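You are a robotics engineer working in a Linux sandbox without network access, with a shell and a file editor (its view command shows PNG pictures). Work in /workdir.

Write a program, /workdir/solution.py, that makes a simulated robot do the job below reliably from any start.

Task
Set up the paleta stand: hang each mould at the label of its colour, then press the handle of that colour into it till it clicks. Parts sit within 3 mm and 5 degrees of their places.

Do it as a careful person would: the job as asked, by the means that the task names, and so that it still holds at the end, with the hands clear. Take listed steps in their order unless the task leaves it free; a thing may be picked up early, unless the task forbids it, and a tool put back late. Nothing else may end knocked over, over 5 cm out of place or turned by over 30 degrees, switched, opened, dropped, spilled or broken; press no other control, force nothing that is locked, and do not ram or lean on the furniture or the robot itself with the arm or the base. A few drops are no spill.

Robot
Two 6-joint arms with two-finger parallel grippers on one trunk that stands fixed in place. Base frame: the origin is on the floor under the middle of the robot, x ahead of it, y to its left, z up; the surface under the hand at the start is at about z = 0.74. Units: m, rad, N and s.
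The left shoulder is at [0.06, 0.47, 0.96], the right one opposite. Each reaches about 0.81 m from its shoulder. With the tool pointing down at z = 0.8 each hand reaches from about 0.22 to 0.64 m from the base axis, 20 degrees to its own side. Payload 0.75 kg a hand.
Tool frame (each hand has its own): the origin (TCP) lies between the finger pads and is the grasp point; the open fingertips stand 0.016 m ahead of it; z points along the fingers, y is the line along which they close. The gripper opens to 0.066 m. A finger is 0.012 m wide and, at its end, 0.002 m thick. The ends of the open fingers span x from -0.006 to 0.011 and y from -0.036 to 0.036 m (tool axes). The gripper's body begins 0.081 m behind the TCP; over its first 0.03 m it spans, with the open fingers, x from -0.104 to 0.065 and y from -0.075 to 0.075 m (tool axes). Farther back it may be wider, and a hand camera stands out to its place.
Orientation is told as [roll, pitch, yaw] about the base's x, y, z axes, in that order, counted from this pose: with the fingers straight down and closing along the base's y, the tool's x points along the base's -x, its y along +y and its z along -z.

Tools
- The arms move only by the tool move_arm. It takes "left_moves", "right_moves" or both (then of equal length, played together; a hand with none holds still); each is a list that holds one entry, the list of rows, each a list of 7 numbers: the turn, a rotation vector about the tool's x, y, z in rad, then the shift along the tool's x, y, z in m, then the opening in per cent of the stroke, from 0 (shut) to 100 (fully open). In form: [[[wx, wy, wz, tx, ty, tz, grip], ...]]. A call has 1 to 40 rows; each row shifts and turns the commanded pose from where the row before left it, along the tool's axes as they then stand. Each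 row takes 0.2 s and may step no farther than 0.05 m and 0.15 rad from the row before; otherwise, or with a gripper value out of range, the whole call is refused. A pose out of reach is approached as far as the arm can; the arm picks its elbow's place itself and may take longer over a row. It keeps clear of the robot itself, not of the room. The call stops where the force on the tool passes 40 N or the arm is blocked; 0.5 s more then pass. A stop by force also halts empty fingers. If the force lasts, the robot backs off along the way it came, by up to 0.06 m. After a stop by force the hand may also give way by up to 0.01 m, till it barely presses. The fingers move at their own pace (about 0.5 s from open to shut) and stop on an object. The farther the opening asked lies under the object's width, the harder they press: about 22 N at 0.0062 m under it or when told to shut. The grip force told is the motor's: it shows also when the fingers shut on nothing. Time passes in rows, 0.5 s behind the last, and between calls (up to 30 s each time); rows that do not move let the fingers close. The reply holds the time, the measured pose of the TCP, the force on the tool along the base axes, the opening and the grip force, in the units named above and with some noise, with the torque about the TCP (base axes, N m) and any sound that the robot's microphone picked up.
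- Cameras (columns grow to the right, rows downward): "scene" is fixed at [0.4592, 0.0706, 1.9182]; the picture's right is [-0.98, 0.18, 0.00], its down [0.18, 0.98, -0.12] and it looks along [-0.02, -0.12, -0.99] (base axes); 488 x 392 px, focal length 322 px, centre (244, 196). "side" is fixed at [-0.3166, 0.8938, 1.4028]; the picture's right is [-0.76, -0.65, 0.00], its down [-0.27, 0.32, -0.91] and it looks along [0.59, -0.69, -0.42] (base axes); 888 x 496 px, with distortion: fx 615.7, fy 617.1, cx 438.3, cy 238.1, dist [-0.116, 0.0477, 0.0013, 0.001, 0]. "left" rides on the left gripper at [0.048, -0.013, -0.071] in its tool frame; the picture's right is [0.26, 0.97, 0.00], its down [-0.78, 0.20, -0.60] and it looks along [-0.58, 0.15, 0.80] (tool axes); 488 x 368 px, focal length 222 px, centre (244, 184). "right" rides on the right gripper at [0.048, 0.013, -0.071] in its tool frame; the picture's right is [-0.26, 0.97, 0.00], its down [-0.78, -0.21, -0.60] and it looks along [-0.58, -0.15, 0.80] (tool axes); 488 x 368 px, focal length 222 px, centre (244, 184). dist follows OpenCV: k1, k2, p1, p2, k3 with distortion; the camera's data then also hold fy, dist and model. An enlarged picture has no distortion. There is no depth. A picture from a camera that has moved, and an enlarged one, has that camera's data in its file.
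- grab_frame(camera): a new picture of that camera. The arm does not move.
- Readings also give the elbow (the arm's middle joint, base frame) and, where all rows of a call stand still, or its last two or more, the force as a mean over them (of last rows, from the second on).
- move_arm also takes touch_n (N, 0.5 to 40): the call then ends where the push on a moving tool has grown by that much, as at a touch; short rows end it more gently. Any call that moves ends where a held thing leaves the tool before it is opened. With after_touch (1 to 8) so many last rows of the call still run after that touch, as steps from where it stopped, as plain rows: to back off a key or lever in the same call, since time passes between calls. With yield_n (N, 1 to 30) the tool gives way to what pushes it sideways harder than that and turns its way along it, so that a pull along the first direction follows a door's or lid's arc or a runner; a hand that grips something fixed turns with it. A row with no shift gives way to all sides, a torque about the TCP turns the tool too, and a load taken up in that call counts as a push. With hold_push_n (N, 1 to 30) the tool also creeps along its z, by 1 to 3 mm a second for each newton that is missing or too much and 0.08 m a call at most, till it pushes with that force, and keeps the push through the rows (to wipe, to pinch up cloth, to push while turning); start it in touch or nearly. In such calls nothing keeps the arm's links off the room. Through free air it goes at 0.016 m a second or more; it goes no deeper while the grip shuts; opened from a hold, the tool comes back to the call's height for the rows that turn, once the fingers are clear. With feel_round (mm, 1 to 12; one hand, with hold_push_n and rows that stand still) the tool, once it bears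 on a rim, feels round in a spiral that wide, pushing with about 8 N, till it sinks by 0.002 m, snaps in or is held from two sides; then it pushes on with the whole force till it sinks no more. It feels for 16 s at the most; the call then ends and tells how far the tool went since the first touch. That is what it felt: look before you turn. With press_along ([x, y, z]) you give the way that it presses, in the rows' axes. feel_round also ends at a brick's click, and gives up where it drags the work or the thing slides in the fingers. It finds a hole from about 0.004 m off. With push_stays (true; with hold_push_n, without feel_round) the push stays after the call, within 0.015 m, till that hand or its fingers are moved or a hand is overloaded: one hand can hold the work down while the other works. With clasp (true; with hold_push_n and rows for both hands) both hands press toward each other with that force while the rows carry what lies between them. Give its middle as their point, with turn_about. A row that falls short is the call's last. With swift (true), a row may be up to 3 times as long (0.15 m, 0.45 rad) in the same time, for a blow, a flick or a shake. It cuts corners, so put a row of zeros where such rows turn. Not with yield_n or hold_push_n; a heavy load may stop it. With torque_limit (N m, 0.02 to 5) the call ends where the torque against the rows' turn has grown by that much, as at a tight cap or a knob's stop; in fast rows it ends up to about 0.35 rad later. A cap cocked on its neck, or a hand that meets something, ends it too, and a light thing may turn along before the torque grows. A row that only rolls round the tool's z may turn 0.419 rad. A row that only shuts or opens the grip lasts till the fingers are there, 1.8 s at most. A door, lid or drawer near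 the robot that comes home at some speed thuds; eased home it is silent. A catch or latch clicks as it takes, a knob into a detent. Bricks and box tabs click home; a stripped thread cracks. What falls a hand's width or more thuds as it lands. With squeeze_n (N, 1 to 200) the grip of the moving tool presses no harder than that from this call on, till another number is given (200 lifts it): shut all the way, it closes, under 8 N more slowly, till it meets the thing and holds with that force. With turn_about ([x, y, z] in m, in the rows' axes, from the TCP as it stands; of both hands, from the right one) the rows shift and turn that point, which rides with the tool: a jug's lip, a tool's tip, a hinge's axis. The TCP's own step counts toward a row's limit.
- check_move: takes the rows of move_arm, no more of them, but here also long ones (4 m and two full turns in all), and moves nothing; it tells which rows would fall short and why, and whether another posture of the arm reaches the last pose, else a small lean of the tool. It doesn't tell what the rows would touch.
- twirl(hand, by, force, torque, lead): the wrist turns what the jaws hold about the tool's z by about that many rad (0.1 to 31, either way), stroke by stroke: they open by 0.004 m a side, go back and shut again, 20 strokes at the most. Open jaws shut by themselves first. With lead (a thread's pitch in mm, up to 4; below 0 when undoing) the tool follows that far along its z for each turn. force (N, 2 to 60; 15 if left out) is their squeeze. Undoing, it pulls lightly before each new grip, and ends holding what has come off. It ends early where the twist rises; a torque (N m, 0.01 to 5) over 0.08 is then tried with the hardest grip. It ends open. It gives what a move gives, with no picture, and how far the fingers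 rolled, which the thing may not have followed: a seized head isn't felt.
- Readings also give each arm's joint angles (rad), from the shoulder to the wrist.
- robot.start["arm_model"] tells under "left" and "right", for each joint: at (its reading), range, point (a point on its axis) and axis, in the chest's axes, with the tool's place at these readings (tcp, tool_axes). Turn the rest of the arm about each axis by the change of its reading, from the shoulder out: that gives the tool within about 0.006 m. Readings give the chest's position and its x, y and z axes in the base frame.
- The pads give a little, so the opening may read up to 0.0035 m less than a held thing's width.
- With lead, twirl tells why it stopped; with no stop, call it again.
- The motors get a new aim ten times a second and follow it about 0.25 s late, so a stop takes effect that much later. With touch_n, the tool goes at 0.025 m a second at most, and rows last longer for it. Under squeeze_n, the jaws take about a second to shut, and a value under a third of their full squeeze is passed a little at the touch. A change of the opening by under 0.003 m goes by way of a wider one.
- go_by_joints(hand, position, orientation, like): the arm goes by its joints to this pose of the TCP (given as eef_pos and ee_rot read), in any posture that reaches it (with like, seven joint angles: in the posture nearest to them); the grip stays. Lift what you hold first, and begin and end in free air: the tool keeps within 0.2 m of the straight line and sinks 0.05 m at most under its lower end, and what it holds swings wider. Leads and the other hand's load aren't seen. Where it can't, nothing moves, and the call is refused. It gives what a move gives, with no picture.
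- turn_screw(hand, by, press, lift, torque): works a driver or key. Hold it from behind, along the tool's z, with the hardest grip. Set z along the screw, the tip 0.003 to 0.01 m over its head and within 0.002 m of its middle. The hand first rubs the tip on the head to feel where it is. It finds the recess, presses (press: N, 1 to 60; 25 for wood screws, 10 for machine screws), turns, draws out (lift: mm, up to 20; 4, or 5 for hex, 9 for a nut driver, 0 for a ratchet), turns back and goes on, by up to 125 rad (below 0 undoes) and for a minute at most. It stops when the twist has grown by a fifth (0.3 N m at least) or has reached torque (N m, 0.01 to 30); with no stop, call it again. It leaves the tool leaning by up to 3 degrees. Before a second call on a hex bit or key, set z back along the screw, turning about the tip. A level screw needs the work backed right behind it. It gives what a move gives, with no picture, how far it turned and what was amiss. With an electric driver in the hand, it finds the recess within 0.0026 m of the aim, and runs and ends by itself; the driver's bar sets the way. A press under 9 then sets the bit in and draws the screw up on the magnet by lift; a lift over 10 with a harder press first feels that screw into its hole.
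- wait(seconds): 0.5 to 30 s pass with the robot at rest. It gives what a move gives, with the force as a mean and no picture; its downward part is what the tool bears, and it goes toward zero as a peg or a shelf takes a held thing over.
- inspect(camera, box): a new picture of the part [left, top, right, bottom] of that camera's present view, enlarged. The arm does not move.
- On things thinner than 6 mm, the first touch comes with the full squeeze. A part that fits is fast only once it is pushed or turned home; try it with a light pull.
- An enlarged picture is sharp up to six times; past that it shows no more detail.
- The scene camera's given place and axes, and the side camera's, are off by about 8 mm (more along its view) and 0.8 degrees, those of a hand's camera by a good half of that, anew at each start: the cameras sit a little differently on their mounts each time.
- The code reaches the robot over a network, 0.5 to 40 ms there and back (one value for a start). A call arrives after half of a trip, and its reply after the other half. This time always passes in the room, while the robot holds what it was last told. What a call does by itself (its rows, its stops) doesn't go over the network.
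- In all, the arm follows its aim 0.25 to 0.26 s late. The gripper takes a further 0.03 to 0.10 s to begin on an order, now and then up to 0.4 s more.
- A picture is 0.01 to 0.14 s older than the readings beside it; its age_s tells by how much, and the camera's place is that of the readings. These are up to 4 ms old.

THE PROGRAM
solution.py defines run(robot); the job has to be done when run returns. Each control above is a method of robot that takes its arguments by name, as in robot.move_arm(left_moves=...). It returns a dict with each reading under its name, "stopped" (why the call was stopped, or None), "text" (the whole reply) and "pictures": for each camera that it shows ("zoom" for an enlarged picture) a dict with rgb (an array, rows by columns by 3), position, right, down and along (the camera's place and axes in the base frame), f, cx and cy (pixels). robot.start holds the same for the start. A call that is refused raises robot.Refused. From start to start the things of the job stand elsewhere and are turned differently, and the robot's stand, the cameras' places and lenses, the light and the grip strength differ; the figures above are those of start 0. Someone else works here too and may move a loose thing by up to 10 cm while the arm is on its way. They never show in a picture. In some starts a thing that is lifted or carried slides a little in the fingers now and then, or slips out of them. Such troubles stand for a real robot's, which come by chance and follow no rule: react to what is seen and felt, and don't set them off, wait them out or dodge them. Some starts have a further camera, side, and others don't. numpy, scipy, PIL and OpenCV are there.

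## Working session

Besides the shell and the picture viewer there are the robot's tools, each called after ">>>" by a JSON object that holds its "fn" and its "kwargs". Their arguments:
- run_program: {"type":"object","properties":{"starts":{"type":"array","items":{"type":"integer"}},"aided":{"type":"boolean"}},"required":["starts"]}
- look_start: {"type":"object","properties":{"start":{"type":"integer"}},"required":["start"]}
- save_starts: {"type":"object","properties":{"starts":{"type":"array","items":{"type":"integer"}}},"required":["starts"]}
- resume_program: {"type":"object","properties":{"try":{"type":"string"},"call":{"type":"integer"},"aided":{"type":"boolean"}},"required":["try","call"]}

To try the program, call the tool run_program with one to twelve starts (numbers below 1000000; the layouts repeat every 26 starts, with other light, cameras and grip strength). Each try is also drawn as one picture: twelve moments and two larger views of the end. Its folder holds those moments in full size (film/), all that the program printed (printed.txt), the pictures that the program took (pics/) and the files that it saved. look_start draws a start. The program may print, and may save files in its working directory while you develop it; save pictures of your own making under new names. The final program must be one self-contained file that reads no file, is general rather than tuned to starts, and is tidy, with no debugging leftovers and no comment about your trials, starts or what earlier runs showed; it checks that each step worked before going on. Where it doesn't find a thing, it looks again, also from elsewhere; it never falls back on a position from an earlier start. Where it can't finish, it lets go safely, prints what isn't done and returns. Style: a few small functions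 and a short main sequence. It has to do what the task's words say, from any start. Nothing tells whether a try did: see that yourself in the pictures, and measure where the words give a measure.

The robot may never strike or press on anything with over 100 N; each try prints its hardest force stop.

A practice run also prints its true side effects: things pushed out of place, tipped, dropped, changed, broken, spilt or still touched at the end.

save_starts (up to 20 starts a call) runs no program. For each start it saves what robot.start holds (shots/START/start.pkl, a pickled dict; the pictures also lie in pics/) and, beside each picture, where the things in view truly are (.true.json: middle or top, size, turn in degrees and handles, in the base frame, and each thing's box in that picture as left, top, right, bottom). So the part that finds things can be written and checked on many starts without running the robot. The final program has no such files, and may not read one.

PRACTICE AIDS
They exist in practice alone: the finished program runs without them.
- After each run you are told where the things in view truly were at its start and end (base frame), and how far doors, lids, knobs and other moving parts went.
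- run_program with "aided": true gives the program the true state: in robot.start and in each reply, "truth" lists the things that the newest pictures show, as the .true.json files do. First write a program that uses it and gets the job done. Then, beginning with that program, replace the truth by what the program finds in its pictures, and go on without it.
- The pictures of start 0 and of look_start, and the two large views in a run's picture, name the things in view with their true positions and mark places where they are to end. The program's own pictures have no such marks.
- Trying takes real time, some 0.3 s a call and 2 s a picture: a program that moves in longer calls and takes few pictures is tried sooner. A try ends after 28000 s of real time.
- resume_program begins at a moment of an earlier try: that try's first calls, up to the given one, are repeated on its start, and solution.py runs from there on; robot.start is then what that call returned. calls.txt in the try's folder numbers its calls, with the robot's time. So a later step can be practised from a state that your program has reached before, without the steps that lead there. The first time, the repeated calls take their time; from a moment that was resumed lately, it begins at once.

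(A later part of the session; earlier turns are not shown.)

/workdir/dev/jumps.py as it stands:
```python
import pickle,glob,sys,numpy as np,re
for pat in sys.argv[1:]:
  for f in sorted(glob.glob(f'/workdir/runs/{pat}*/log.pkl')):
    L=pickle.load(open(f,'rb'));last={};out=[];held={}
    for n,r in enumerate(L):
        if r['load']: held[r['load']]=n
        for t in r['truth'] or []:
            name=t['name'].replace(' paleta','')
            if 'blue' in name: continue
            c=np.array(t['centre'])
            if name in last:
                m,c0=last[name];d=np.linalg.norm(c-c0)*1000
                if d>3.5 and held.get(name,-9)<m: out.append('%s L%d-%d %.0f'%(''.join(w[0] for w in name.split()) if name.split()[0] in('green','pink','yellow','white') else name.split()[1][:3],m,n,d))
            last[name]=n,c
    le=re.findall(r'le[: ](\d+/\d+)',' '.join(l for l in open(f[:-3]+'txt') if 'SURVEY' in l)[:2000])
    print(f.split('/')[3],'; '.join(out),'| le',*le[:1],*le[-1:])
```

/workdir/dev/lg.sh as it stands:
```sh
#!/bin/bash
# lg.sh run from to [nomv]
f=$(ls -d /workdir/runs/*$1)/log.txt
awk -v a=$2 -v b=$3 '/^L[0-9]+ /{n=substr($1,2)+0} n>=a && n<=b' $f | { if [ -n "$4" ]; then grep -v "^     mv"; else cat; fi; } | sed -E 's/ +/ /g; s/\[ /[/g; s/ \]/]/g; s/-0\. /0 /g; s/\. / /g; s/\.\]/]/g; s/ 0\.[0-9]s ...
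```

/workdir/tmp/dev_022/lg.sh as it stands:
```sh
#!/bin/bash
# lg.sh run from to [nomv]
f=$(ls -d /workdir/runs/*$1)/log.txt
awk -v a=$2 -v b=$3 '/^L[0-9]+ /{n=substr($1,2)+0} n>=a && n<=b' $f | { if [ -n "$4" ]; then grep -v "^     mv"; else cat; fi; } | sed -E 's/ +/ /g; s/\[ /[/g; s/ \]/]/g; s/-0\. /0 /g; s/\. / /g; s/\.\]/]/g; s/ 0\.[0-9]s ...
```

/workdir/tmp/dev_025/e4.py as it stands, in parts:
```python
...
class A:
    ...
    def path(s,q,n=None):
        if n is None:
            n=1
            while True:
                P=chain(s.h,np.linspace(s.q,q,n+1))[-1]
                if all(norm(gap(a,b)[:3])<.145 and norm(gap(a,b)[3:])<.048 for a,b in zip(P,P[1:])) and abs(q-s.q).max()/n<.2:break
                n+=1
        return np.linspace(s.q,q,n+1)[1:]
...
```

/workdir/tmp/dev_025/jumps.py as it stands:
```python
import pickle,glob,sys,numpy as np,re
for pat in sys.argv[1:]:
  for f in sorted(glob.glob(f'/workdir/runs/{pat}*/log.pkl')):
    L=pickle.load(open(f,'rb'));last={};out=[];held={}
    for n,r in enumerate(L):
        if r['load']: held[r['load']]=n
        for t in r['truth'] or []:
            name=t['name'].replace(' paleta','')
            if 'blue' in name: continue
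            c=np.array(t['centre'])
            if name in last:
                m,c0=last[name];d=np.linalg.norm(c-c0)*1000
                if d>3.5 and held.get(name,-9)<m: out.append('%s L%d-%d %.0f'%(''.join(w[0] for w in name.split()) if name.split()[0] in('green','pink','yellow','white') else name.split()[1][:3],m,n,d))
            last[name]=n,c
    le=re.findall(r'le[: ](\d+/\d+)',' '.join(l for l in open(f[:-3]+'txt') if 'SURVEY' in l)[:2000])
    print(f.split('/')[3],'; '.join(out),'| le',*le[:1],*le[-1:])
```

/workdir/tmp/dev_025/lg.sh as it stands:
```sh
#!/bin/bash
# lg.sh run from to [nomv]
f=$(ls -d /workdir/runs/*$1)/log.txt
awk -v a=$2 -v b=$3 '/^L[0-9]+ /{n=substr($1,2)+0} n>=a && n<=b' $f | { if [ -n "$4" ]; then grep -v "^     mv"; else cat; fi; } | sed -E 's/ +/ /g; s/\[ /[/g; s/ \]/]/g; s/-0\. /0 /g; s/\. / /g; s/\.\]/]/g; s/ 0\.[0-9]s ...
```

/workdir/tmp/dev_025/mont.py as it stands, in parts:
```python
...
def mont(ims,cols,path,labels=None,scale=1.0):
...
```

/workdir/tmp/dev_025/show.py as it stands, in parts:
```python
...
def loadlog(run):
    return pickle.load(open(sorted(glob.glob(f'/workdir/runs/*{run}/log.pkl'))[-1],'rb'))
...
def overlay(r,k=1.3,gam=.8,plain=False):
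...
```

```bash
cd /workdir/dev; W=170 ./lg.sh 026_start8 116 129; W=170 ./lg.sh 026_start8 136 140 1;  W=170 ./lg.sh 026_start8 160 168 1; python3 show.py 026_start8 120 121 122 124 126 127 128 154 167
```

```text
L116 r t416 d [0 -0.4 0.3 -1.6 0.9 -2.2] ho:67/82 gh:97/111 E[-9 5 1] tilt 111/110
 mv r 12 err [0 -0.1 0 -0.4 1 -0.2] q F [2.1 -2.1 2.3] o44.8
 mv r 11 err [-0.1 0.2 0.1 -0.3 0.3 -0.5] q F [3.3 -1.8 3.4] o44.8
L117 r t418 d [0.1 -0.1 0 -0.5 0.1 0] ho:63/76 gh:84/104 gh:86/104 E[-9 5 1] tilt 111/110
 mv r 8 err [-0.1 0.1 -0.1 -0.2 0.3 -0.1] q F [3.6 -1.4 3] o44.8
 mv r 3 err [-0.2 0.1 -0.2 1 -2.2 3.2] q F [3.9 -5 15.1] o44.8
L118 r t420 d [0.1 -0.1 0 -0.8 -0.1 0.2] ho:58/67 gh:79/100 gh:85/101 [gh 0/0 m-3] E[-9 5 1] tilt 111/110 3.4s
 mv r 81 err [0 -0.3 0.2 -0.6 -0.3 1] q F [-2.3 1.6 -6.1] o22.7
L119 r t426 d [0 0 0 0 0 0] ho:73/98 load:55/61 d[-0.3 -0.2 -0.3 -0.9 0.2 -0.1] E[-9 6 1] tilt 111/110 rel[-1 0 1]
## press
 mv r 544 err [0 0 -0.1 0.4 2.2 2.1] q [1.26, 0.53, 1.53, -1.79, 0.99, -0.98] F [2.1 1.8 2.4] o22.7
L120 r t433 d [0.5 0.1 0.3 0 2.1 2] st:47/52 load:61/62 d[-0.2 0.1 -0.2 0.1 0.1 0.1] E[-8 7 0] tilt 0/1 rel[0 2 0]
 mv r 61 err [-1 0.3 0.3 -26.6 -1.9 19.1] q F [4.4 11.7 -3.4] o0.0 heard: thud stopped in row 2 (right hand): the held thing left the tool; the commanded pose is now the 
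!! the right arm was stopped: stopped in row 2 (right hand): the held thing left the tool; the commanded pose is now the measured one
## recover
 mv r 624 err [-0.4 -0.4 0.1 -2 0.9 2.5] q [-0.29, -0.63, 1.85, -0.0, 2.0, 0.0] F [4.2 -1 6] o31.0
L121 SURVEY le:112/113 st:303/310 ho:214/230 bo:333/337 gm:98/113 pm:96/113 ym:101/113 [gh 63/71 m54] ph:101/106 yh:131/133 wh:50/61
## peek
 mv l 576 err [-0.2 -0.1 -0.3 1.6 3.1 0.6] q [-0.69, 0.56, 1.16, -0.23, 1.29, 0.22] F [-10.2 8.7 -1.7] o66.0
L122 l t448 d [0.4 0 -0.3 -0.3 0.1 -0.9] st:178/191 bo:76/76 pm:82/90 ym:71/71 wh:47/48 E[275 -70 774] tilt 2/97
## pick gh l2 w9 p14^ [456.9 58.3 830.6]
 mv l 101 err [-0.1 -0.3 -0.4 0.3 3 2.9] q [-0.66, 0.54, 0.87, -0.29, 1.5, -2.55] F [-0.5 0.6 -5.9] o34.0
L123 l t453 d [0 -0.2 0.1 1 -0.4 -1] st:169/169 bo:114/114 pm:55/81 gh:15/47 gh:25/45 [gh 42/65 m20] E[287 -94 774] tilt 9/97
 mv l 121 err [-0.3 -0.3 0.2 2.2 0.9 1.6] q F [1.8 -1.9 3] o34.0
L124 l t454 d [0.1 -0.2 0.1 1.1 -0.3 0.9] st:109/109 bo:82/82 pm:29/39 gh:32/53 gh:30/38 [gh 35/64 m10] E[283 -101 773] tilt 11/97
 mv l 9 err [0 0 0.3 0.9 2.2 0.2] q F [-12.8 10.1 -1.6] o34.0
 mv l 11 err [0 -0.1 0.1 0.1 1.5 0.7] q F [-13.8 10.6 -2] o34.0
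 mv l 10 err [0 -0.2 -0.2 0.1 1.2 1.1] q F [-13.5 9.4 -1.4] o34.0
L125 l t457 d [0 -0.1 0.1 -1.9 0 0.4] st:78/78 bo:66/66 gm:15/21 pm:20/23 gh:33/44 gh:33/45 [gh 42/60 m23] E[290 -114 771] tilt 11/97
 mv l 8 err [0 0.5 0.2 -0.7 0.4 -4] q F [3.1 -2.1 3.6] o34.0
 mv l 11 err [-0.4 -0.1 -0.1 0.1 -2.1 6.4] q F [-0.8 1.3 -5.4] o34.0
 mv l 8 err [0 0 -0.3 -1.2 -1.4 -1.4] q F [2.9 -1.3 3.4] o34.0
L126 l t459 d [0 -0.1 0 0 0.1 -0.2] st:77/77 bo:63/63 gm:21/29 pm:22/23 gh:32/43 gh:35/46 [gh 37/61 m15] E[302 -124 771] tilt 10/97
 mv l 7 err [0.4 -0.1 0 1.3 1.7 -0.1] q F [3.7 -1.8 4] o34.0
 mv l 8 err [0.3 0 -0.2 0.2 0.9 -0.1] q F [2.8 -2.4 3.4] o34.0
L127 l t461 d [0 0 0 0 0.2 0] st:65/65 bo:65/65 gm:22/30 pm:18/20 gh:27/42 gh:32/44 [gh 37/55 m20] E[311 -131 771] tilt 10/97
!! the fingers missed the green handle
## recover
 mv l 44 err [-0.3 -0.1 0.4 1.7 1.5 3.7] q F [-1 1 -5.8] o15.9
 mv l 618 err [0.2 -0.4 0.4 -0.1 0.4 2] q [0.6, -0.62, 1.84, -0.0, 2.0, -0.0] F [4.9 1.9 5.1] o15.9
L128 SURVEY le:112/113 st:300/306 ho:217/230 bo:332/337 gm:65/75 pm:97/113 ym:103/113 gh:33/47 gh:54/61 ph:101/105 yh:132/133 wh:50/61
## pick ph r-2 w24 p82^ [437.5 -529.3 759]
 mv r 366 err [0.1 0.4 0 -1 1.3 -2.6] q [-0.5, 0.19, 2.14, 0.55, 0.8, -1.63] F [2.5 -1 2.9] o49.0
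L129 r t473 d [-0.3 -0.2 -0.5 -0.8 -1.7 -1.5] ho:100/109 ph:112/121 E[-9 4 1] tilt 106/105
 mv r 57 err [0.2 0.3 0 -2.4 2.4 -0.9] q F [-6.3 3.1 2.9] o49.0
L136 r t492 d [0 0 0.1 -0.4 0.3 1] bo:78/78 pm:19/20 st:55/55 load:22/23 d[-0.1 -0.1 -0.3 -0.1 0.2 -0.2] E[-7 5 1] tilt 0/1 rel[1 -1 1]
## let_go
L137 r t500 d [0.1 0.1 0 0.1 0.2 -0.2] st:65/65 bo:74/75 ym:72/72 wh:19/20 ph:47/56 E[-7 4 -0] tilt 0/0
## pick gh l2 w9 p14v [439.5 52.7 827.6]
L138 l t513 d [0 0.4 -0.3 -1.7 -0.7 -0.7] st:248/258 gm:58/74 pm:20/20 ym:88/96 ph:65/65 wh:67/67 gh:28/39 gh:32/44 [gh 53/65 m41] E[621 -93 775] tilt 4/98
!! the green handle is not where it was
## recover
L139 SURVEY le:112/113 st:302/309 ho:214/230 bo:333/337 gm:20/27 ym:103/112 gh:56/69 gh:61/65 ph:55/61 yh:132/133 wh:51/61
## peek
L140 l t524 d [0 0 0 1 0.2 0.6] st:168/178 bo:76/76 ym:44/44 gh:24/36 ph:53/60 wh:45/45 E[663 -39 775] tilt 8/97
 examined gh gh:22/35 gh:39/57 [gh 37/54 m20]
## pick yh r-9 w24 p105v [556.1 -241.1 755.4]
L160 l t600 d [0 0 0 0 0.1 -0.1] st:69/88 bo:78/78 ph:10/23 gh:17/27 gh:18/31 [gh 24/52 m0] E[430 285 771] tilt 12/97
!! the fingers missed the green handle
## recover
L161 SURVEY le:112/113 st:303/308 ho:218/230 bo:332/337 gm:72/80 gh:37/44 gh:38/47 ph:55/61 yh:57/61 wh:51/61
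## pick gh l2 w9 p14^ [455.1 57.9 826.6]
L162 l t613 d [-0.2 0.1 -0.3 1.6 -0.3 -0.8] st:145/145 bo:73/73 gm:43/53 ph:45/47 gh:14/25 gh:24/35 [gh 33/62 m7] E[340 257 770] tilt 18/97
!! the green handle is not where it was
## recover
L163 SURVEY le:113/113 st:297/304 ho:215/230 bo:332/337 gm:70/79 gh:36/41 ph:55/61 yh:57/61 wh:51/61
## pick gh l2 w9 p22^ [436.7 51.9 826.8]
L164 l t622 d [0.1 -0.1 0.1 -0.3 0.2 1.9] st:115/115 bo:26/26 gm:56/79 ph:37/40 gh:27/34 gh:41/42 E[286 221 768] tilt 12/98
L165 l t624 d [0 0.1 0.2 1.2 2 -2.1] st:93/93 bo:82/82 gm:39/46 ph:20/22 gh:29/41 gh:32/42 [gh 37/53 m22] E[280 216 768] tilt 12/97
L166 l t626 d [0 0.1 0 0.1 0.2 -0.1] st:83/83 bo:74/74 gm:27/36 ph:22/22 gh:33/52 gh:35/52 [gh 35/52 m19] E[271 208 770] tilt 12/97
L167 l t627 d [0 0 0 0.4 -0.1 0.1] st:77/78 bo:77/77 gm:27/39 ph:20/21 gh:31/56 gh:32/57 [gh 25/48 m3] E[265 198 769] tilt 12/97
!! the fingers missed the green handle
Traceback (most recent call last):
 File "solution.py", line 1678, in run
 next_step(world)
 ~~~~~~~~~^^^^^^^
 File "solution.py", line 1629, in next_step
 pick(world, world.task, way)
 ~~~~^^^^^^^^^^^^^^^^^^^^^^^^
 File "solution.py", line 1755, in pick
 _pick(world,part,way)
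 ~~~~~^^^^^^^^^^^^^^^^
 File "solution.py", line 1419, in pick
 raise Trouble(f"the fingers missed the {part.name}")
<run_path>.Trouble: the fingers missed the green handle

During handling of the above exception, another exception occurred:

Traceback (most recent call last):
 File "solution.py", line 1765, in run
 try: _run(robot)
 ~~~~^^^^^^^
 File "solution.py", line 1680, in run
 print(trouble)
 ~~~~~^^^^^^^^^
 File "solution.py", line 1693, in print
 if STATE['n']>=10 and isinstance(a[0],Exception): raise RuntimeError('too many')
 ^^^^^^^^^^^^^^^^^^^^^^^^^^^^^^
RuntimeError: too many
```

View /workdir/tmp/a.png

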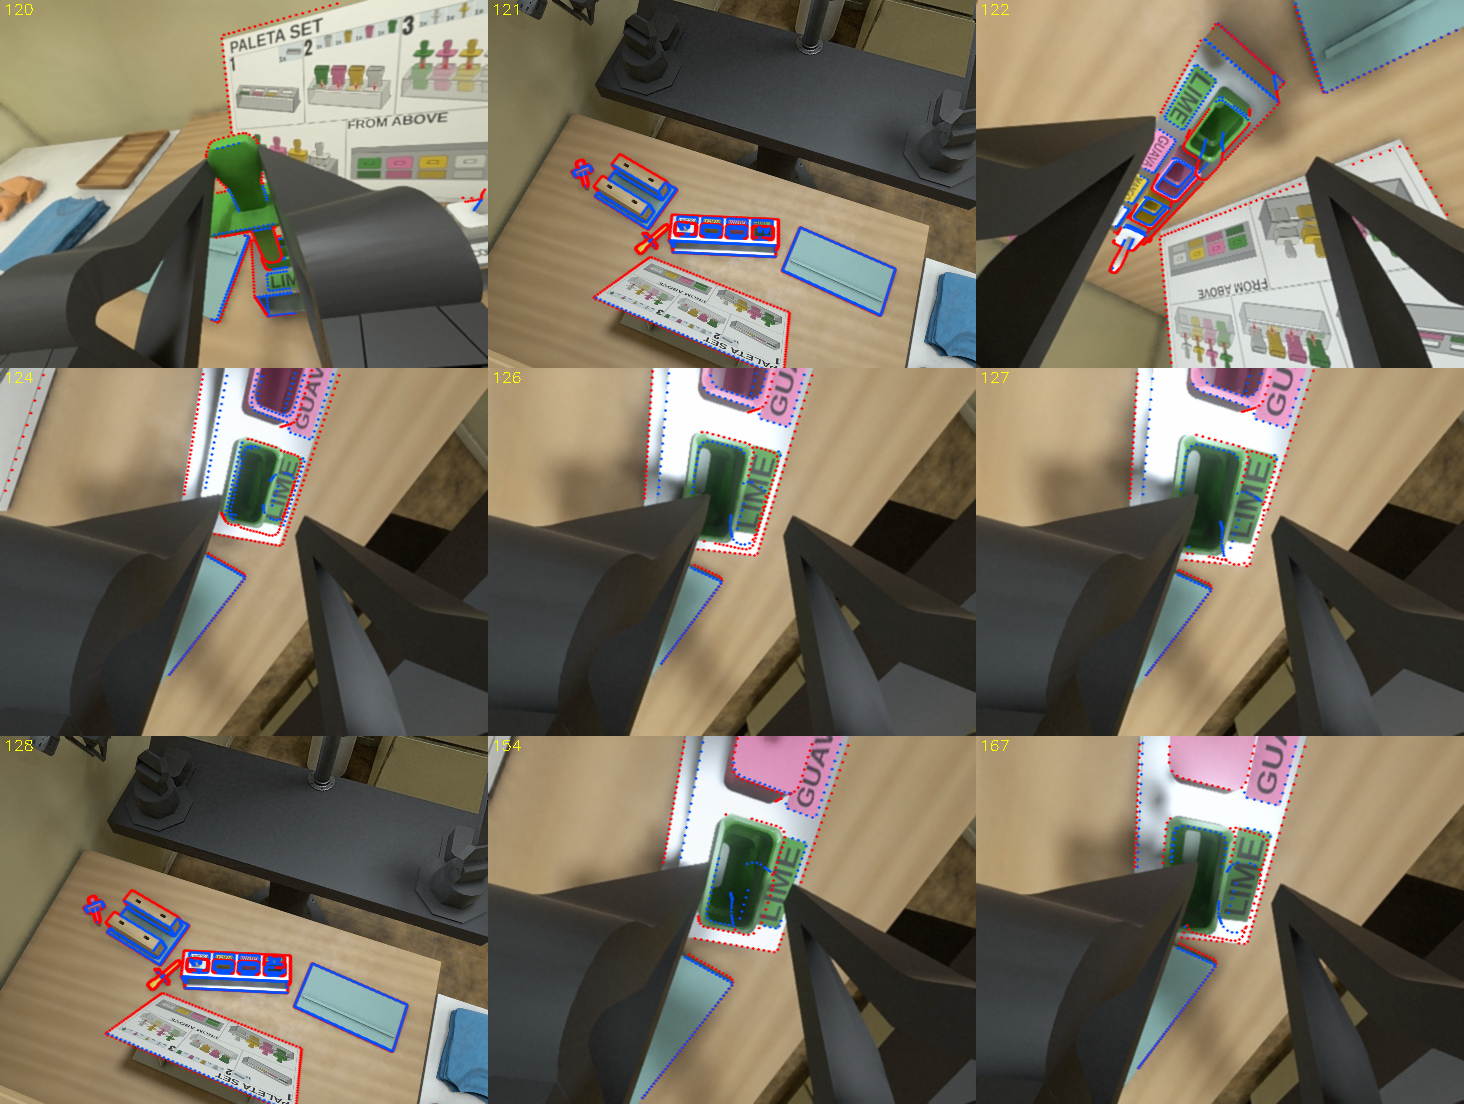

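```bash
cd /workdir/dev; python3 jumps.py 026; W=170 ./lg.sh 026_start126 131 135; W=170 ./lg.sh 026_start126 64 67;  W=170 ./lg.sh 026_start126 106 113 1; python3 show.py 026_start126 65 66 110 131 132 133
```

```text
026_start0  | le 127/127 127/127
026_start10  | le 121/121 121/121
026_start100  | le 134/134 134/134
026_start126 wh L133-135 4 | le 135/135 135/135
026_start17  | le 127/127 127/127
026_start20 wm L46-47 30; wh L109-111 11 | le 133/133 133/133
026_start23  | le 110/110 110/110
026_start24  | le 112/112 112/112
026_start25  | le 136/136 136/136
026_start6 ym L109-111 38; ym L111-112 39 | le 107/107 107/107
026_start70  | le 134/134 134/134
026_start8 gh L122-123 27; gh L123-124 9; gh L124-125 16; gh L125-126 16; gh L126-127 11; gh L127-129 78; gh L129-130 8; gh L130-131 11; gh L131-132 10; gh L132-133 17; gh L133-134 40; gh L134-135 7; gh L135-136 26; gh L136-137 47; gh L137-138 79; gh L138-140 70; gh L140-141 55; gh L141-142 9; gh L142-143 11; gh L143-144 10; gh L144-145 14; gh L145-146 50; gh L146-147 7; gh L147-148 21; gh L148-149 58; gh L149-150 60; gh L150-151 9; gh L151-152 15; gh L152-153 20; gh L153-154 6; gh L154-156 78; gh L156-157 11; gh L157-158 15; gh L158-159 20; gh L159-160 10; gh L160-162 81; gh L162-164 61; gh L164-165 9; gh L165-166 12; gh L166-167 12 | le 113/113 113/113
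L131 r t457 d [-0.1 -0.1 -0.1 0.5 -0.8 2.9] ho:55/56 ph:125/129 wh:93/97 E[-5 -4 -1] tilt 106/105
 mv r 9 err [0.1 0.2 0 1.3 1.8 1.4] q F [2.7 -1 3.4] o48.7
 mv r 10 err [-0.3 0 -0.1 -0.9 0.3 1.1] q F [2.4 0.6 2.4] o48.7
 mv r 12 err [-0.2 0.2 -0.1 -0.4 -0.9 -1.1] q F [2.3 -1.3 3.1] o48.7
L132 r t459 d [0 0.1 0 0.2 0.1 -0.5] ho:48/50 ph:104/113 wh:85/91 E[-5 -4 -0] tilt 106/105
 mv r 7 err [0.1 -0.2 0 1 -0.6 0.3] q F [2.7 -0.5 2.5] o48.7
 mv r 6 err [0 0.2 0 1.1 -1 1.1] q F [3.4 -2.7 9.3] o49.0
 mv r 0 err [0.2 -0.1 -0.3 1.2 -1.2 1.1] q F [7 -4 14.5] o49.2
 mv r 0 err [0.1 -0.1 -0.2 1.1 -1.3 1.1] q F [6.3 -3.7 14] o49.0
L133 r t462 d [0 0.1 0 -0.7 0.1 -0.4] ho:41/42 ph:69/76 wh:85/89 E[-5 -4 0] tilt 106/105
!! the right arm was stopped: stopped in row 1 (right hand): F at 40 N (the readings are from after the stop); the commanded pose is now the measured one
## recover
 mv r 49 err [-0.1 -1.1 0.1 2.8 0.8 9.4] q F [-1.7 -0.5 -5.5] o34.8
 mv r 466 err [0.1 -0.8 0 -3.2 2.1 2.6] q [-0.3, -0.64, 1.85, 0.01, 2.0, 0.0] F [3.8 -0.8 4.9] o34.8
L134 SURVEY le:135/135 st:345/360 ho:219/224 bo:319/328 pm:110/111 wm:110/112 gh:60/60 ph:113/124 yh:61/61 wh:71/126 wh:126/126
## pick wh r-5 w24 p75v [463.1 -347.6 758]
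 mv r 392 err [0 0 0.3 -0.1 -2.2 1.5] q [-0.17, 0.46, 1.55, 0.52, 1.37, 0.93] F [-10.5 1.5 0.7] o48.7
L135 r t476 d [-0.1 0 0.1 0.2 -0.5 0.4] st:28/30 ho:100/111 ph:115/128 wh:122/122 E[-4 -4 -0] tilt 106/105
 mv r 117 err [0.2 0 0.1 1.4 -1.8 0.8] q F [1.4 -0.5 2.8] o48.7
L64 l t222 d [0 0.1 0 0.2 0.2 -2.2] gm:58/63 ym:51/55 st:65/67 load:49/51 d[0.1 2.6 -0.2 0.1 0 1.3] E[-4 -2 0] tilt 3/1 rel[0 0 0]
 mv l 1 err [0.1 0 -0.1 1.4 -0.2 -2.4] q F [4.7 -18.5 -3] o55.0
 mv l 3 err [-0.2 -0.2 0.2 -0.2 1.8 -1.6] q F [5.7 -20.4 -5] o55.0
 mv l 1 err [0 0.1 0.2 -0.7 1.4 -0.6] q F [-4.2 15.8 0.4] o55.0
L65 l t224 d [0 0.1 0 -0.1 0.1 -0.6] gm:47/55 ym:50/54 st:66/68 load:49/51 d[0.1 0.4 0.1 -0.1 0 0.5] E[-4 -3 -1] tilt 0/2 rel[-1 0 -1]
 mv l 9 err [-0.5 0.2 -0.2 -0.1 -1.6 4.5] q F [-4.4 16.3 1.9] o55.0
 mv l 6 err [-0.9 -0.7 -0.2 1.4 -1.5 11.3] q F [-3.1 4.5 8.1] o55.0
!! something is in the left hand's way
## recover
 mv l 68 err [-0.2 -0.1 0 -0.6 -0.4 3.5] q F [-1.1 1.3 -4.5] o55.0
L66 SURVEY le:135/135 st:200/218 ho:212/223 bo:202/206 gm:21/25 ym:88/103 wm:100/112 gh:103/116 ph:112/124 yh:64/65 wh:125/133
L67 l t228 d [0 -0.1 0 0.2 0 0.7] gm:78/78 load:61/65 d[-0.2 -2.6 0 -0.1 0 -1.3] E[-3 -3 -0] tilt 4/3 rel[1 0 -0]
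## hang
 mv l 93 err [0.8 0.3 0.2 1.7 0.7 -6.2] q F [-3.7 16 -3.6] o55.0
L106 r t353 d [0 0 0 0 0 0] ph:26/27 load:80/81 d[-0.1 -0.5 -0.1 0.7 -0.1 0.2] E[-3 -5 -0] tilt 105/105 rel[1 -2 -1]
## press
L107 r t359 d [0 0 0 0 0 0] load:81/81 d[-0.1 -0.2 0.1 0 0 0.1] E[-4 -2 -0] tilt 1/0 rel[0 1 -1]
L108 r t360 d [0 0 0 0 0 0] load:80/81 d[-0.1 0.1 0 0 0 0.1] E[-3 -2 0] tilt 1/0 rel[1 0 -0]
L109 r t363 d [0 0 0 0 0 0] pm:33/36 load:80/81 d[-0.1 0 0 0 0.1 -0.1] E[-3 -4 0] tilt 1/1 rel[1 -1 -0]
## let_go
L110 r t371 d [0.1 0 0 0.4 0.2 -0.3] st:31/39 pm:21/38 gh:61/62 E[-4 -3 -1] tilt 0/0
## pick ph r-6 w24 p82v [496 -493.9 758.3]
!! the right arm finds no free way
## recover
L111 SURVEY le:135/135 st:343/360 ho:218/224 bo:315/328 pm:110/111 ym:103/111 wm:110/112 gh:60/60 ph:112/124 yh:64/65 wh:124/133
## pick yh r2 w24 p0v [280.7 -410.3 818.5]
L112 r t384 d [-0.3 0.4 -0.1 -2.4 0.4 -0.4] st:161/163 ho:202/214 ym:86/86 wm:86/86 wh:60/66 yh:72/72 E[-4 -3 3] tilt 1/0
L113 r t386 d [0.1 0 0 -0.4 0.4 0.5] st:45/53 ho:161/185 ph:76/79 wh:68/70 yh:62/64 E[-4 -3 2] tilt 1/0
```

View /workdir/tmp/a.png

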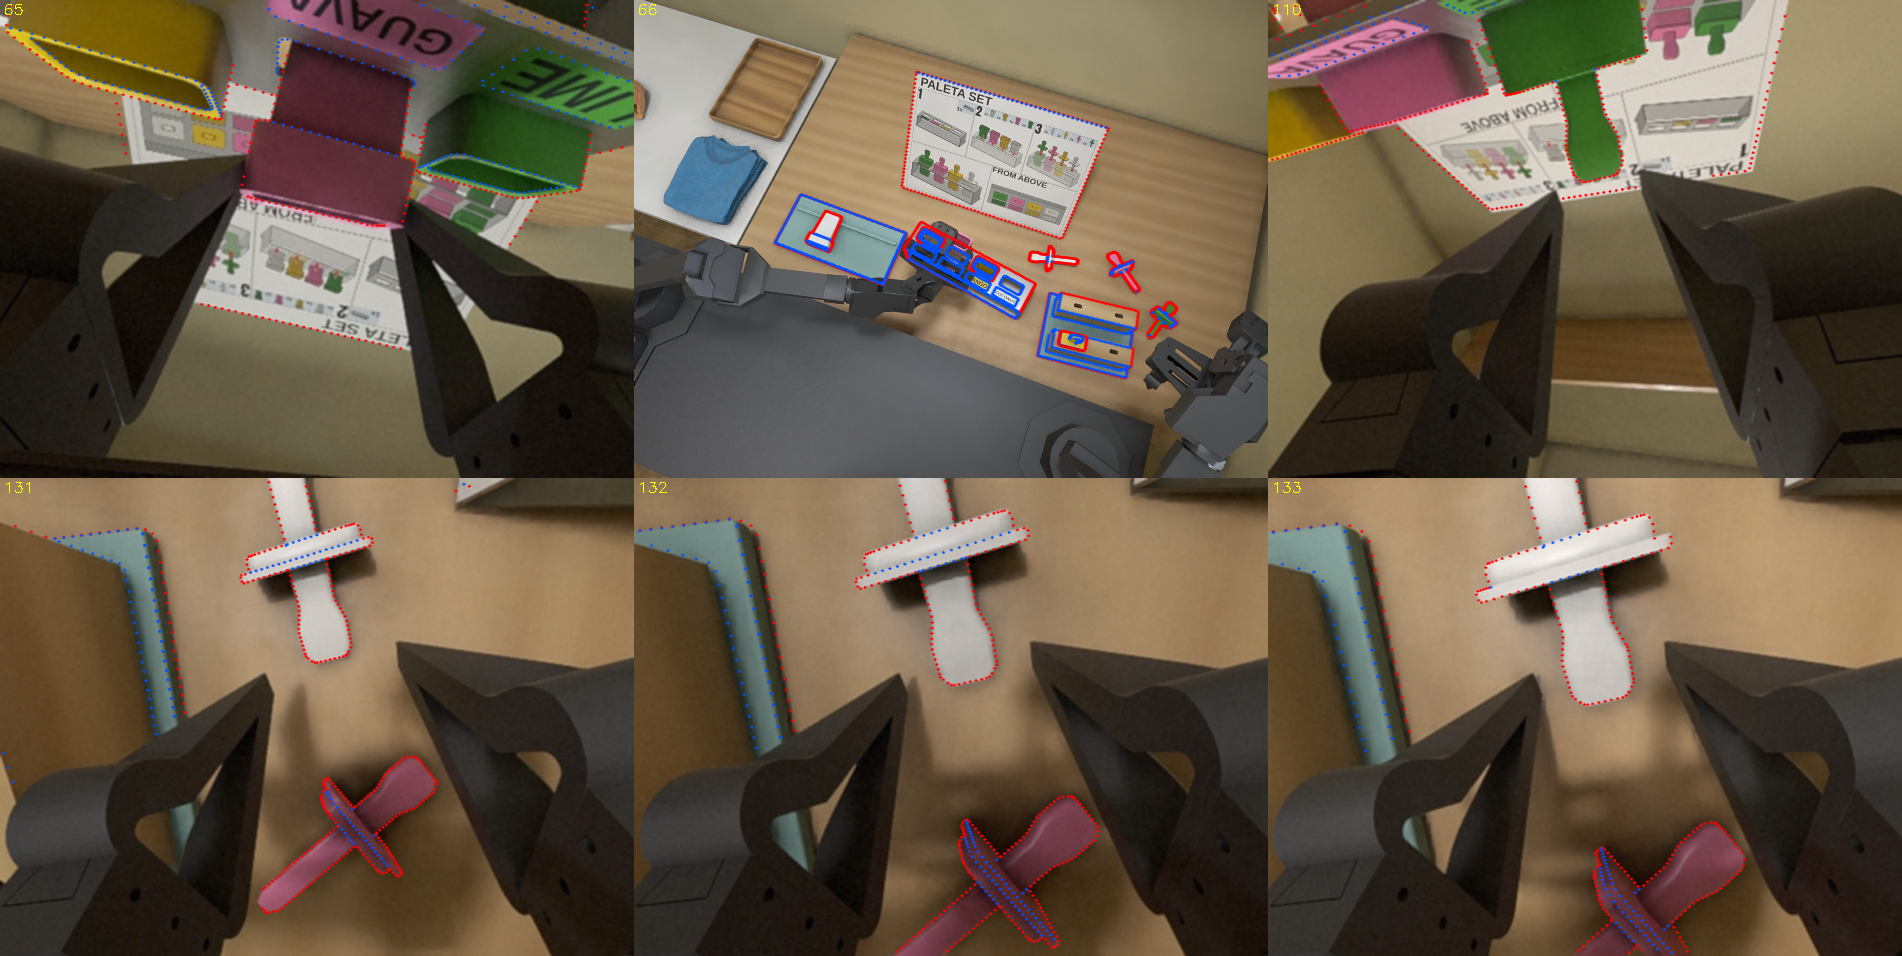

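```bash
cd /workdir/dev; W=170 ./lg.sh 026_start20 45 48; W=170 ./lg.sh 026_start20 106 113 1;  W=170 ./lg.sh 026_start6 108 113; W=170 ./lg.sh 026_start23 29 36 1; python3 - <<'EOF'
import sys;sys.path.insert(0,'/workdir/dev')
from show import *
ims=[];labs=[]
for run,ids in (('20',(46,47,109,110)),('6',(109,110,111,112)),('23',(29,31,34,35))):
    L=loadlog('026_start'+run)
    for i in ids: ims.append(overlay(L[i],1));labs.append(f'{run}:{i}')
mont(ims,4,'/workdir/tmp/a.png',labs)
EOF
```

```text
L45 r t180 d [0.1 -0.1 0 0.3 0.1 -0] st:173/173 ho:28/30 gm:70/78 pm:85/85 wh:24/24 ym:112/115 E[-18 -4 -2] tilt 0/0
## pick wm l-7 w56 p112^> [489.5 320.3 766]
 mv r 597 err [-0.4 -0.4 0.2 0 0.8 1.6] q [-0.29, -0.62, 1.85, -0.0, 2.0, 0.01] F [4.5 0 3.9] o63.0
 mv l 460 err [-0.1 0 0 -1.3 2.2 -3] q [-0.26, 0.78, 0.88, -0.09, 1.87, -0.34] F [-15.2 4.5 -0.9] o66.0
L46 l t192 d [1 -0.1 0.1 -0.3 5.2 -1] bo:273/273 wm:89/89 E[-17 -2 1] tilt 90/90
 mv l 115 err [0 -0.1 0.1 1.3 1.4 -1.8] q [-0.28, 0.84, 1.17, -0.11, 1.52, -0.31] F [2.3 0 3.5] o66.0
L47 l t193 d [0 -0.1 -0.1 0.1 -0.6 1.3] bo:155/155 wm:19/90 wm:31/85 [wm 71/72 m71] E[-17 -1 1] tilt 90/90 1.9s
!! the white mould is not where it was
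## recover
 mv l 37 err [-0.1 0.1 0.2 -0.4 0.7 -3.5] q F [-13.9 3.9 0.1] o66.0
 mv l 504 err [0.3 -0.2 0.2 -0.2 0 1.2] q [0.6, -0.62, 1.85, 0.0, 2.0, -0.01] F [4.1 4 5.3] o66.0
L48 SURVEY le:133/133 st:395/399 ho:179/206 bo:329/339 gm:101/109 pm:107/107 ym:103/105 wm:107/107 gh:63/65 ph:77/77 yh:110/116 wh:73/76
## peek
 mv l 508 err [-0.1 -0.1 0.2 -1.6 1.4 -0.3] q [-0.53, 0.76, 1.07, 0.32, 1.58, 1.22] F [-11.4 6.7 -0.7] o66.0
L106 r t411 d [-0.1 0.1 0.1 -0.2 -0.7 -0.1] st:59/72 ho:106/125 wm:33/48 wh:109/118 E[-18 -4 -1] tilt 82/82
L107 r t412 d [0.1 0 -0.2 0.5 -0.2 -0.1] st:38/39 ho:12/26 wh:94/105 E[-18 -4 -1] tilt 82/82
L108 r t415 d [0 0.1 0 0 0.5 -1.4] st:29/33 wh:95/99 E[-18 -4 -0] tilt 82/82
L109 r t418 d [-0.1 0.1 0 -0.2 0 -1.6] st:27/30 wh:93/99 E[-18 -4 -0] tilt 82/82
!! the fingers missed the white handle
## recover
L110 SURVEY le:133/133 st:359/365 ho:199/223 bo:331/339 wm:103/104 gh:58/59 ph:59/59 yh:59/60 wh:31/79 wh:65/78
## pick wh r-13 w14 p90v> [561.2 -213.7 762]
L111 r t431 d [0 -0.2 0.4 -0.8 -0.5 0.8] st:111/118 ho:47/47 wm:33/34 gh:48/48 ph:56/59 yh:40/41 wh:89/108 wh:91/115 E[-21 -4 5] tilt 87/98
L112 r t433 d [0 0 0 -0.2 0.3 3.5] st:22/32 ho:29/47 wm:35/36 wh:54/77 wh:79/80 E[-20 -5 3] tilt 98/98
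!! there is less room at the white handle than it seemed
## recover
L113 SURVEY le:133/133 st:361/365 ho:195/217 bo:332/339 wm:104/105 gh:58/59 ph:59/59 yh:60/60 wh:77/81
## pick wh r-9 w14 p105v> [562.3 -211.3 759.6]
L108 r t361 d [0.3 0.1 0 0.3 -0.5 -0.2] bo:85/85 gh:39/47 ph:33/36 st:151/158 load:31/49 d[0 -0.1 0 -0.1 0 0] E[-5 -4 3] tilt 0/8 rel[-2 0 3] 1.8s
 mv r 10 err [0 0.1 -0.2 -0.3 -2 0.4] q F [1.2 1.4 4] o22.9
 mv r 12 err [0.2 -0.2 0 0.4 -1.5 -0.7] q F [1.6 1.8 3] o22.9
 mv r 11 err [-0.6 0 0.1 -1.2 -1.2 -1.4] q F [-2 -1.9 2.6] o22.9
 mv r 10 err [0.1 0 0.1 -1.5 0 -0.5] q F [1.8 1 3.7] o22.9
 mv r 13 err [-0.4 0.3 0.1 -1.8 -0.9 -2.8] q F [-1 -2.4 1.5] o22.9
 mv r 0 err [-0.4 0.3 0.2 -1.8 -0.9 -3.2] q F [-1.7 -1.7 2.9] o22.9
 mv r 2 err [-0.6 0.3 0.1 -1.2 -1.1 -5.4] q F [-7.3 -9.7 0.6] o22.9
L109 r t368 d [0.1 0 0 0.1 -0.2 -0.4] bo:38/38 wm:59/59 ph:38/44 st:152/166 E[19 4 -21] tilt 173/8 rel[22 8 -20] 1.7s
!! the yellow handle has slid in the fingers
## recover
 mv r 48 err [0.3 0.2 0.2 -2 1.3 -0.5] q F [-11.1 -11.3 -0.2] o22.9
L110 SURVEY le:105/107 st:247/303 st:250/303 ho:197/241 ho:197/241 bo:258/291 ym:21/61 [ym 22/32 m12] wm:36/48 gh:31/65 ph:62/65 wh:128/128
L111 r t371 d [0 0 -0.1 0.5 -0.2 0.1] st:109/139 bo:65/65 ym:36/99 E[-2 0 8] tilt 9/8 rel[1 4 8] 1.6s
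## press
 mv r 142 err [0.5 -0.2 0 0.2 -2 4.9] q F [8.5 14.4 2.2] o22.9
L112 r t377 d [0 0 0 -0.1 -0.1 0] gh:43/57 st:115/169 st:113/168 [st 105/159 m61] load:19/23 d[0.2 -1.3 -0.1 -0.2 -0.1 -0.3] E[-2 1 8] tilt 1/7 rel[0 5 8]
 mv r 113 err [-0.2 -0.3 -0.3 -2.3 -1.2 2.5] q F [0.9 2.1 2.7] o22.9
L113 r t379 d [-0.1 0 0 -0.4 0 0.3] bo:53/53 gh:31/42 st:120/134 load:17/21 d[0 0.5 0 0.1 0 0.3] E[-3 1 9] tilt 1/7 rel[-1 4 9] 1.6s
 mv r 9 err [-0.1 0 -0.2 -0.3 -1.4 1.4] q F [0.3 2.4 2.9] o22.9
 mv r 12 err [0 -0.1 -0.2 -0.1 -0.3 0.3] q F [-0.6 2.4 2.9] o22.9
 mv r 10 err [0 0.1 0.2 -0.7 -0.7 0.7] q F [1.2 1.6 3.5] o22.9
 mv r 12 err [0 -0.1 0.1 0.5 -0.4 -0.3] q F [0.4 1.8 3.1] o22.9
 mv r 11 err [-0.1 -0.2 -0.1 0 -0.4 -0.8] q F [-0.1 1.7 3] o22.9
L29 l t128 d [-0.8 -0.2 -0.2 -0.2 -3.1 2.1] ho:79/88 gm:49/58 yh:47/50 st:117/126 E[3 -5 -0] tilt 50/50 rel[-1 -1 -0] 1.3s
!! the yellow mould has slid in the fingers
## recover
L30 SURVEY le:110/110 st:340/356 ho:212/224 bo:309/329 gm:98/110 pm:79/113 wm:91/95 gh:116/118 ph:123/129 yh:68/74 wh:130/130
L31 l t128 d [0 -0.2 -0.1 0.5 -0.1 0.5] st:197/209 ho:86/93 gm:48/55 yh:46/48 load:130/131 d[0 0 0 0 0 0] E[3 -4 1] tilt 50/50 rel[1 -1 0]
## lay_down
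L32 l t140 d [-0.1 0.3 0.1 -0.5 0.7 -1.2] st:36/51 bo:185/208 gm:26/46 pm:38/42 wm:92/104 load:99/132 d[0 0.3 0 0.1 0 -0.4] E[3 -4 1] tilt 49/50 rel[0 0 1] 1.2s
L33 l t143 d [-0.1 0.1 -0.1 0 -0.7 -0.4] st:65/80 bo:85/104 gm:30/41 pm:31/34 wm:96/102 load:98/133 d[-0.1 0 0 0 0 -0.2] E[2 -3 1] tilt 50/50 rel[0 0 1] 1.3s
L34 l t146 d [0 0 0 -0.2 -0.1 0.1] st:36/37 bo:71/86 gm:23/32 pm:23/25 wm:81/94 load:100/133 d[-0.1 0 0 0 0 -0.1] E[2 -3 1] tilt 50/50 rel[-1 0 0] 1.8s
## let_go
L35 l t152 d [-0.1 0 -0.2 -0.9 0.2 0.7] st:72/86 bo:91/100 gm:47/61 pm:53/61 wm:77/96 ym:34/136 ym:43/161 [ym 0/0 m-3] 1.9s
!! the yellow mould is not where it was
## recover
L36 SURVEY le:110/110 st:398/430 ho:212/224 bo:302/329 gm:102/111 pm:81/112 [ym 83/94 m77] wm:93/95 gh:118/119 ph:125/129 yh:67/67 wh:130/130
## pick wm l-2 w56 p45^ [418.8 356.4 766.3]
```

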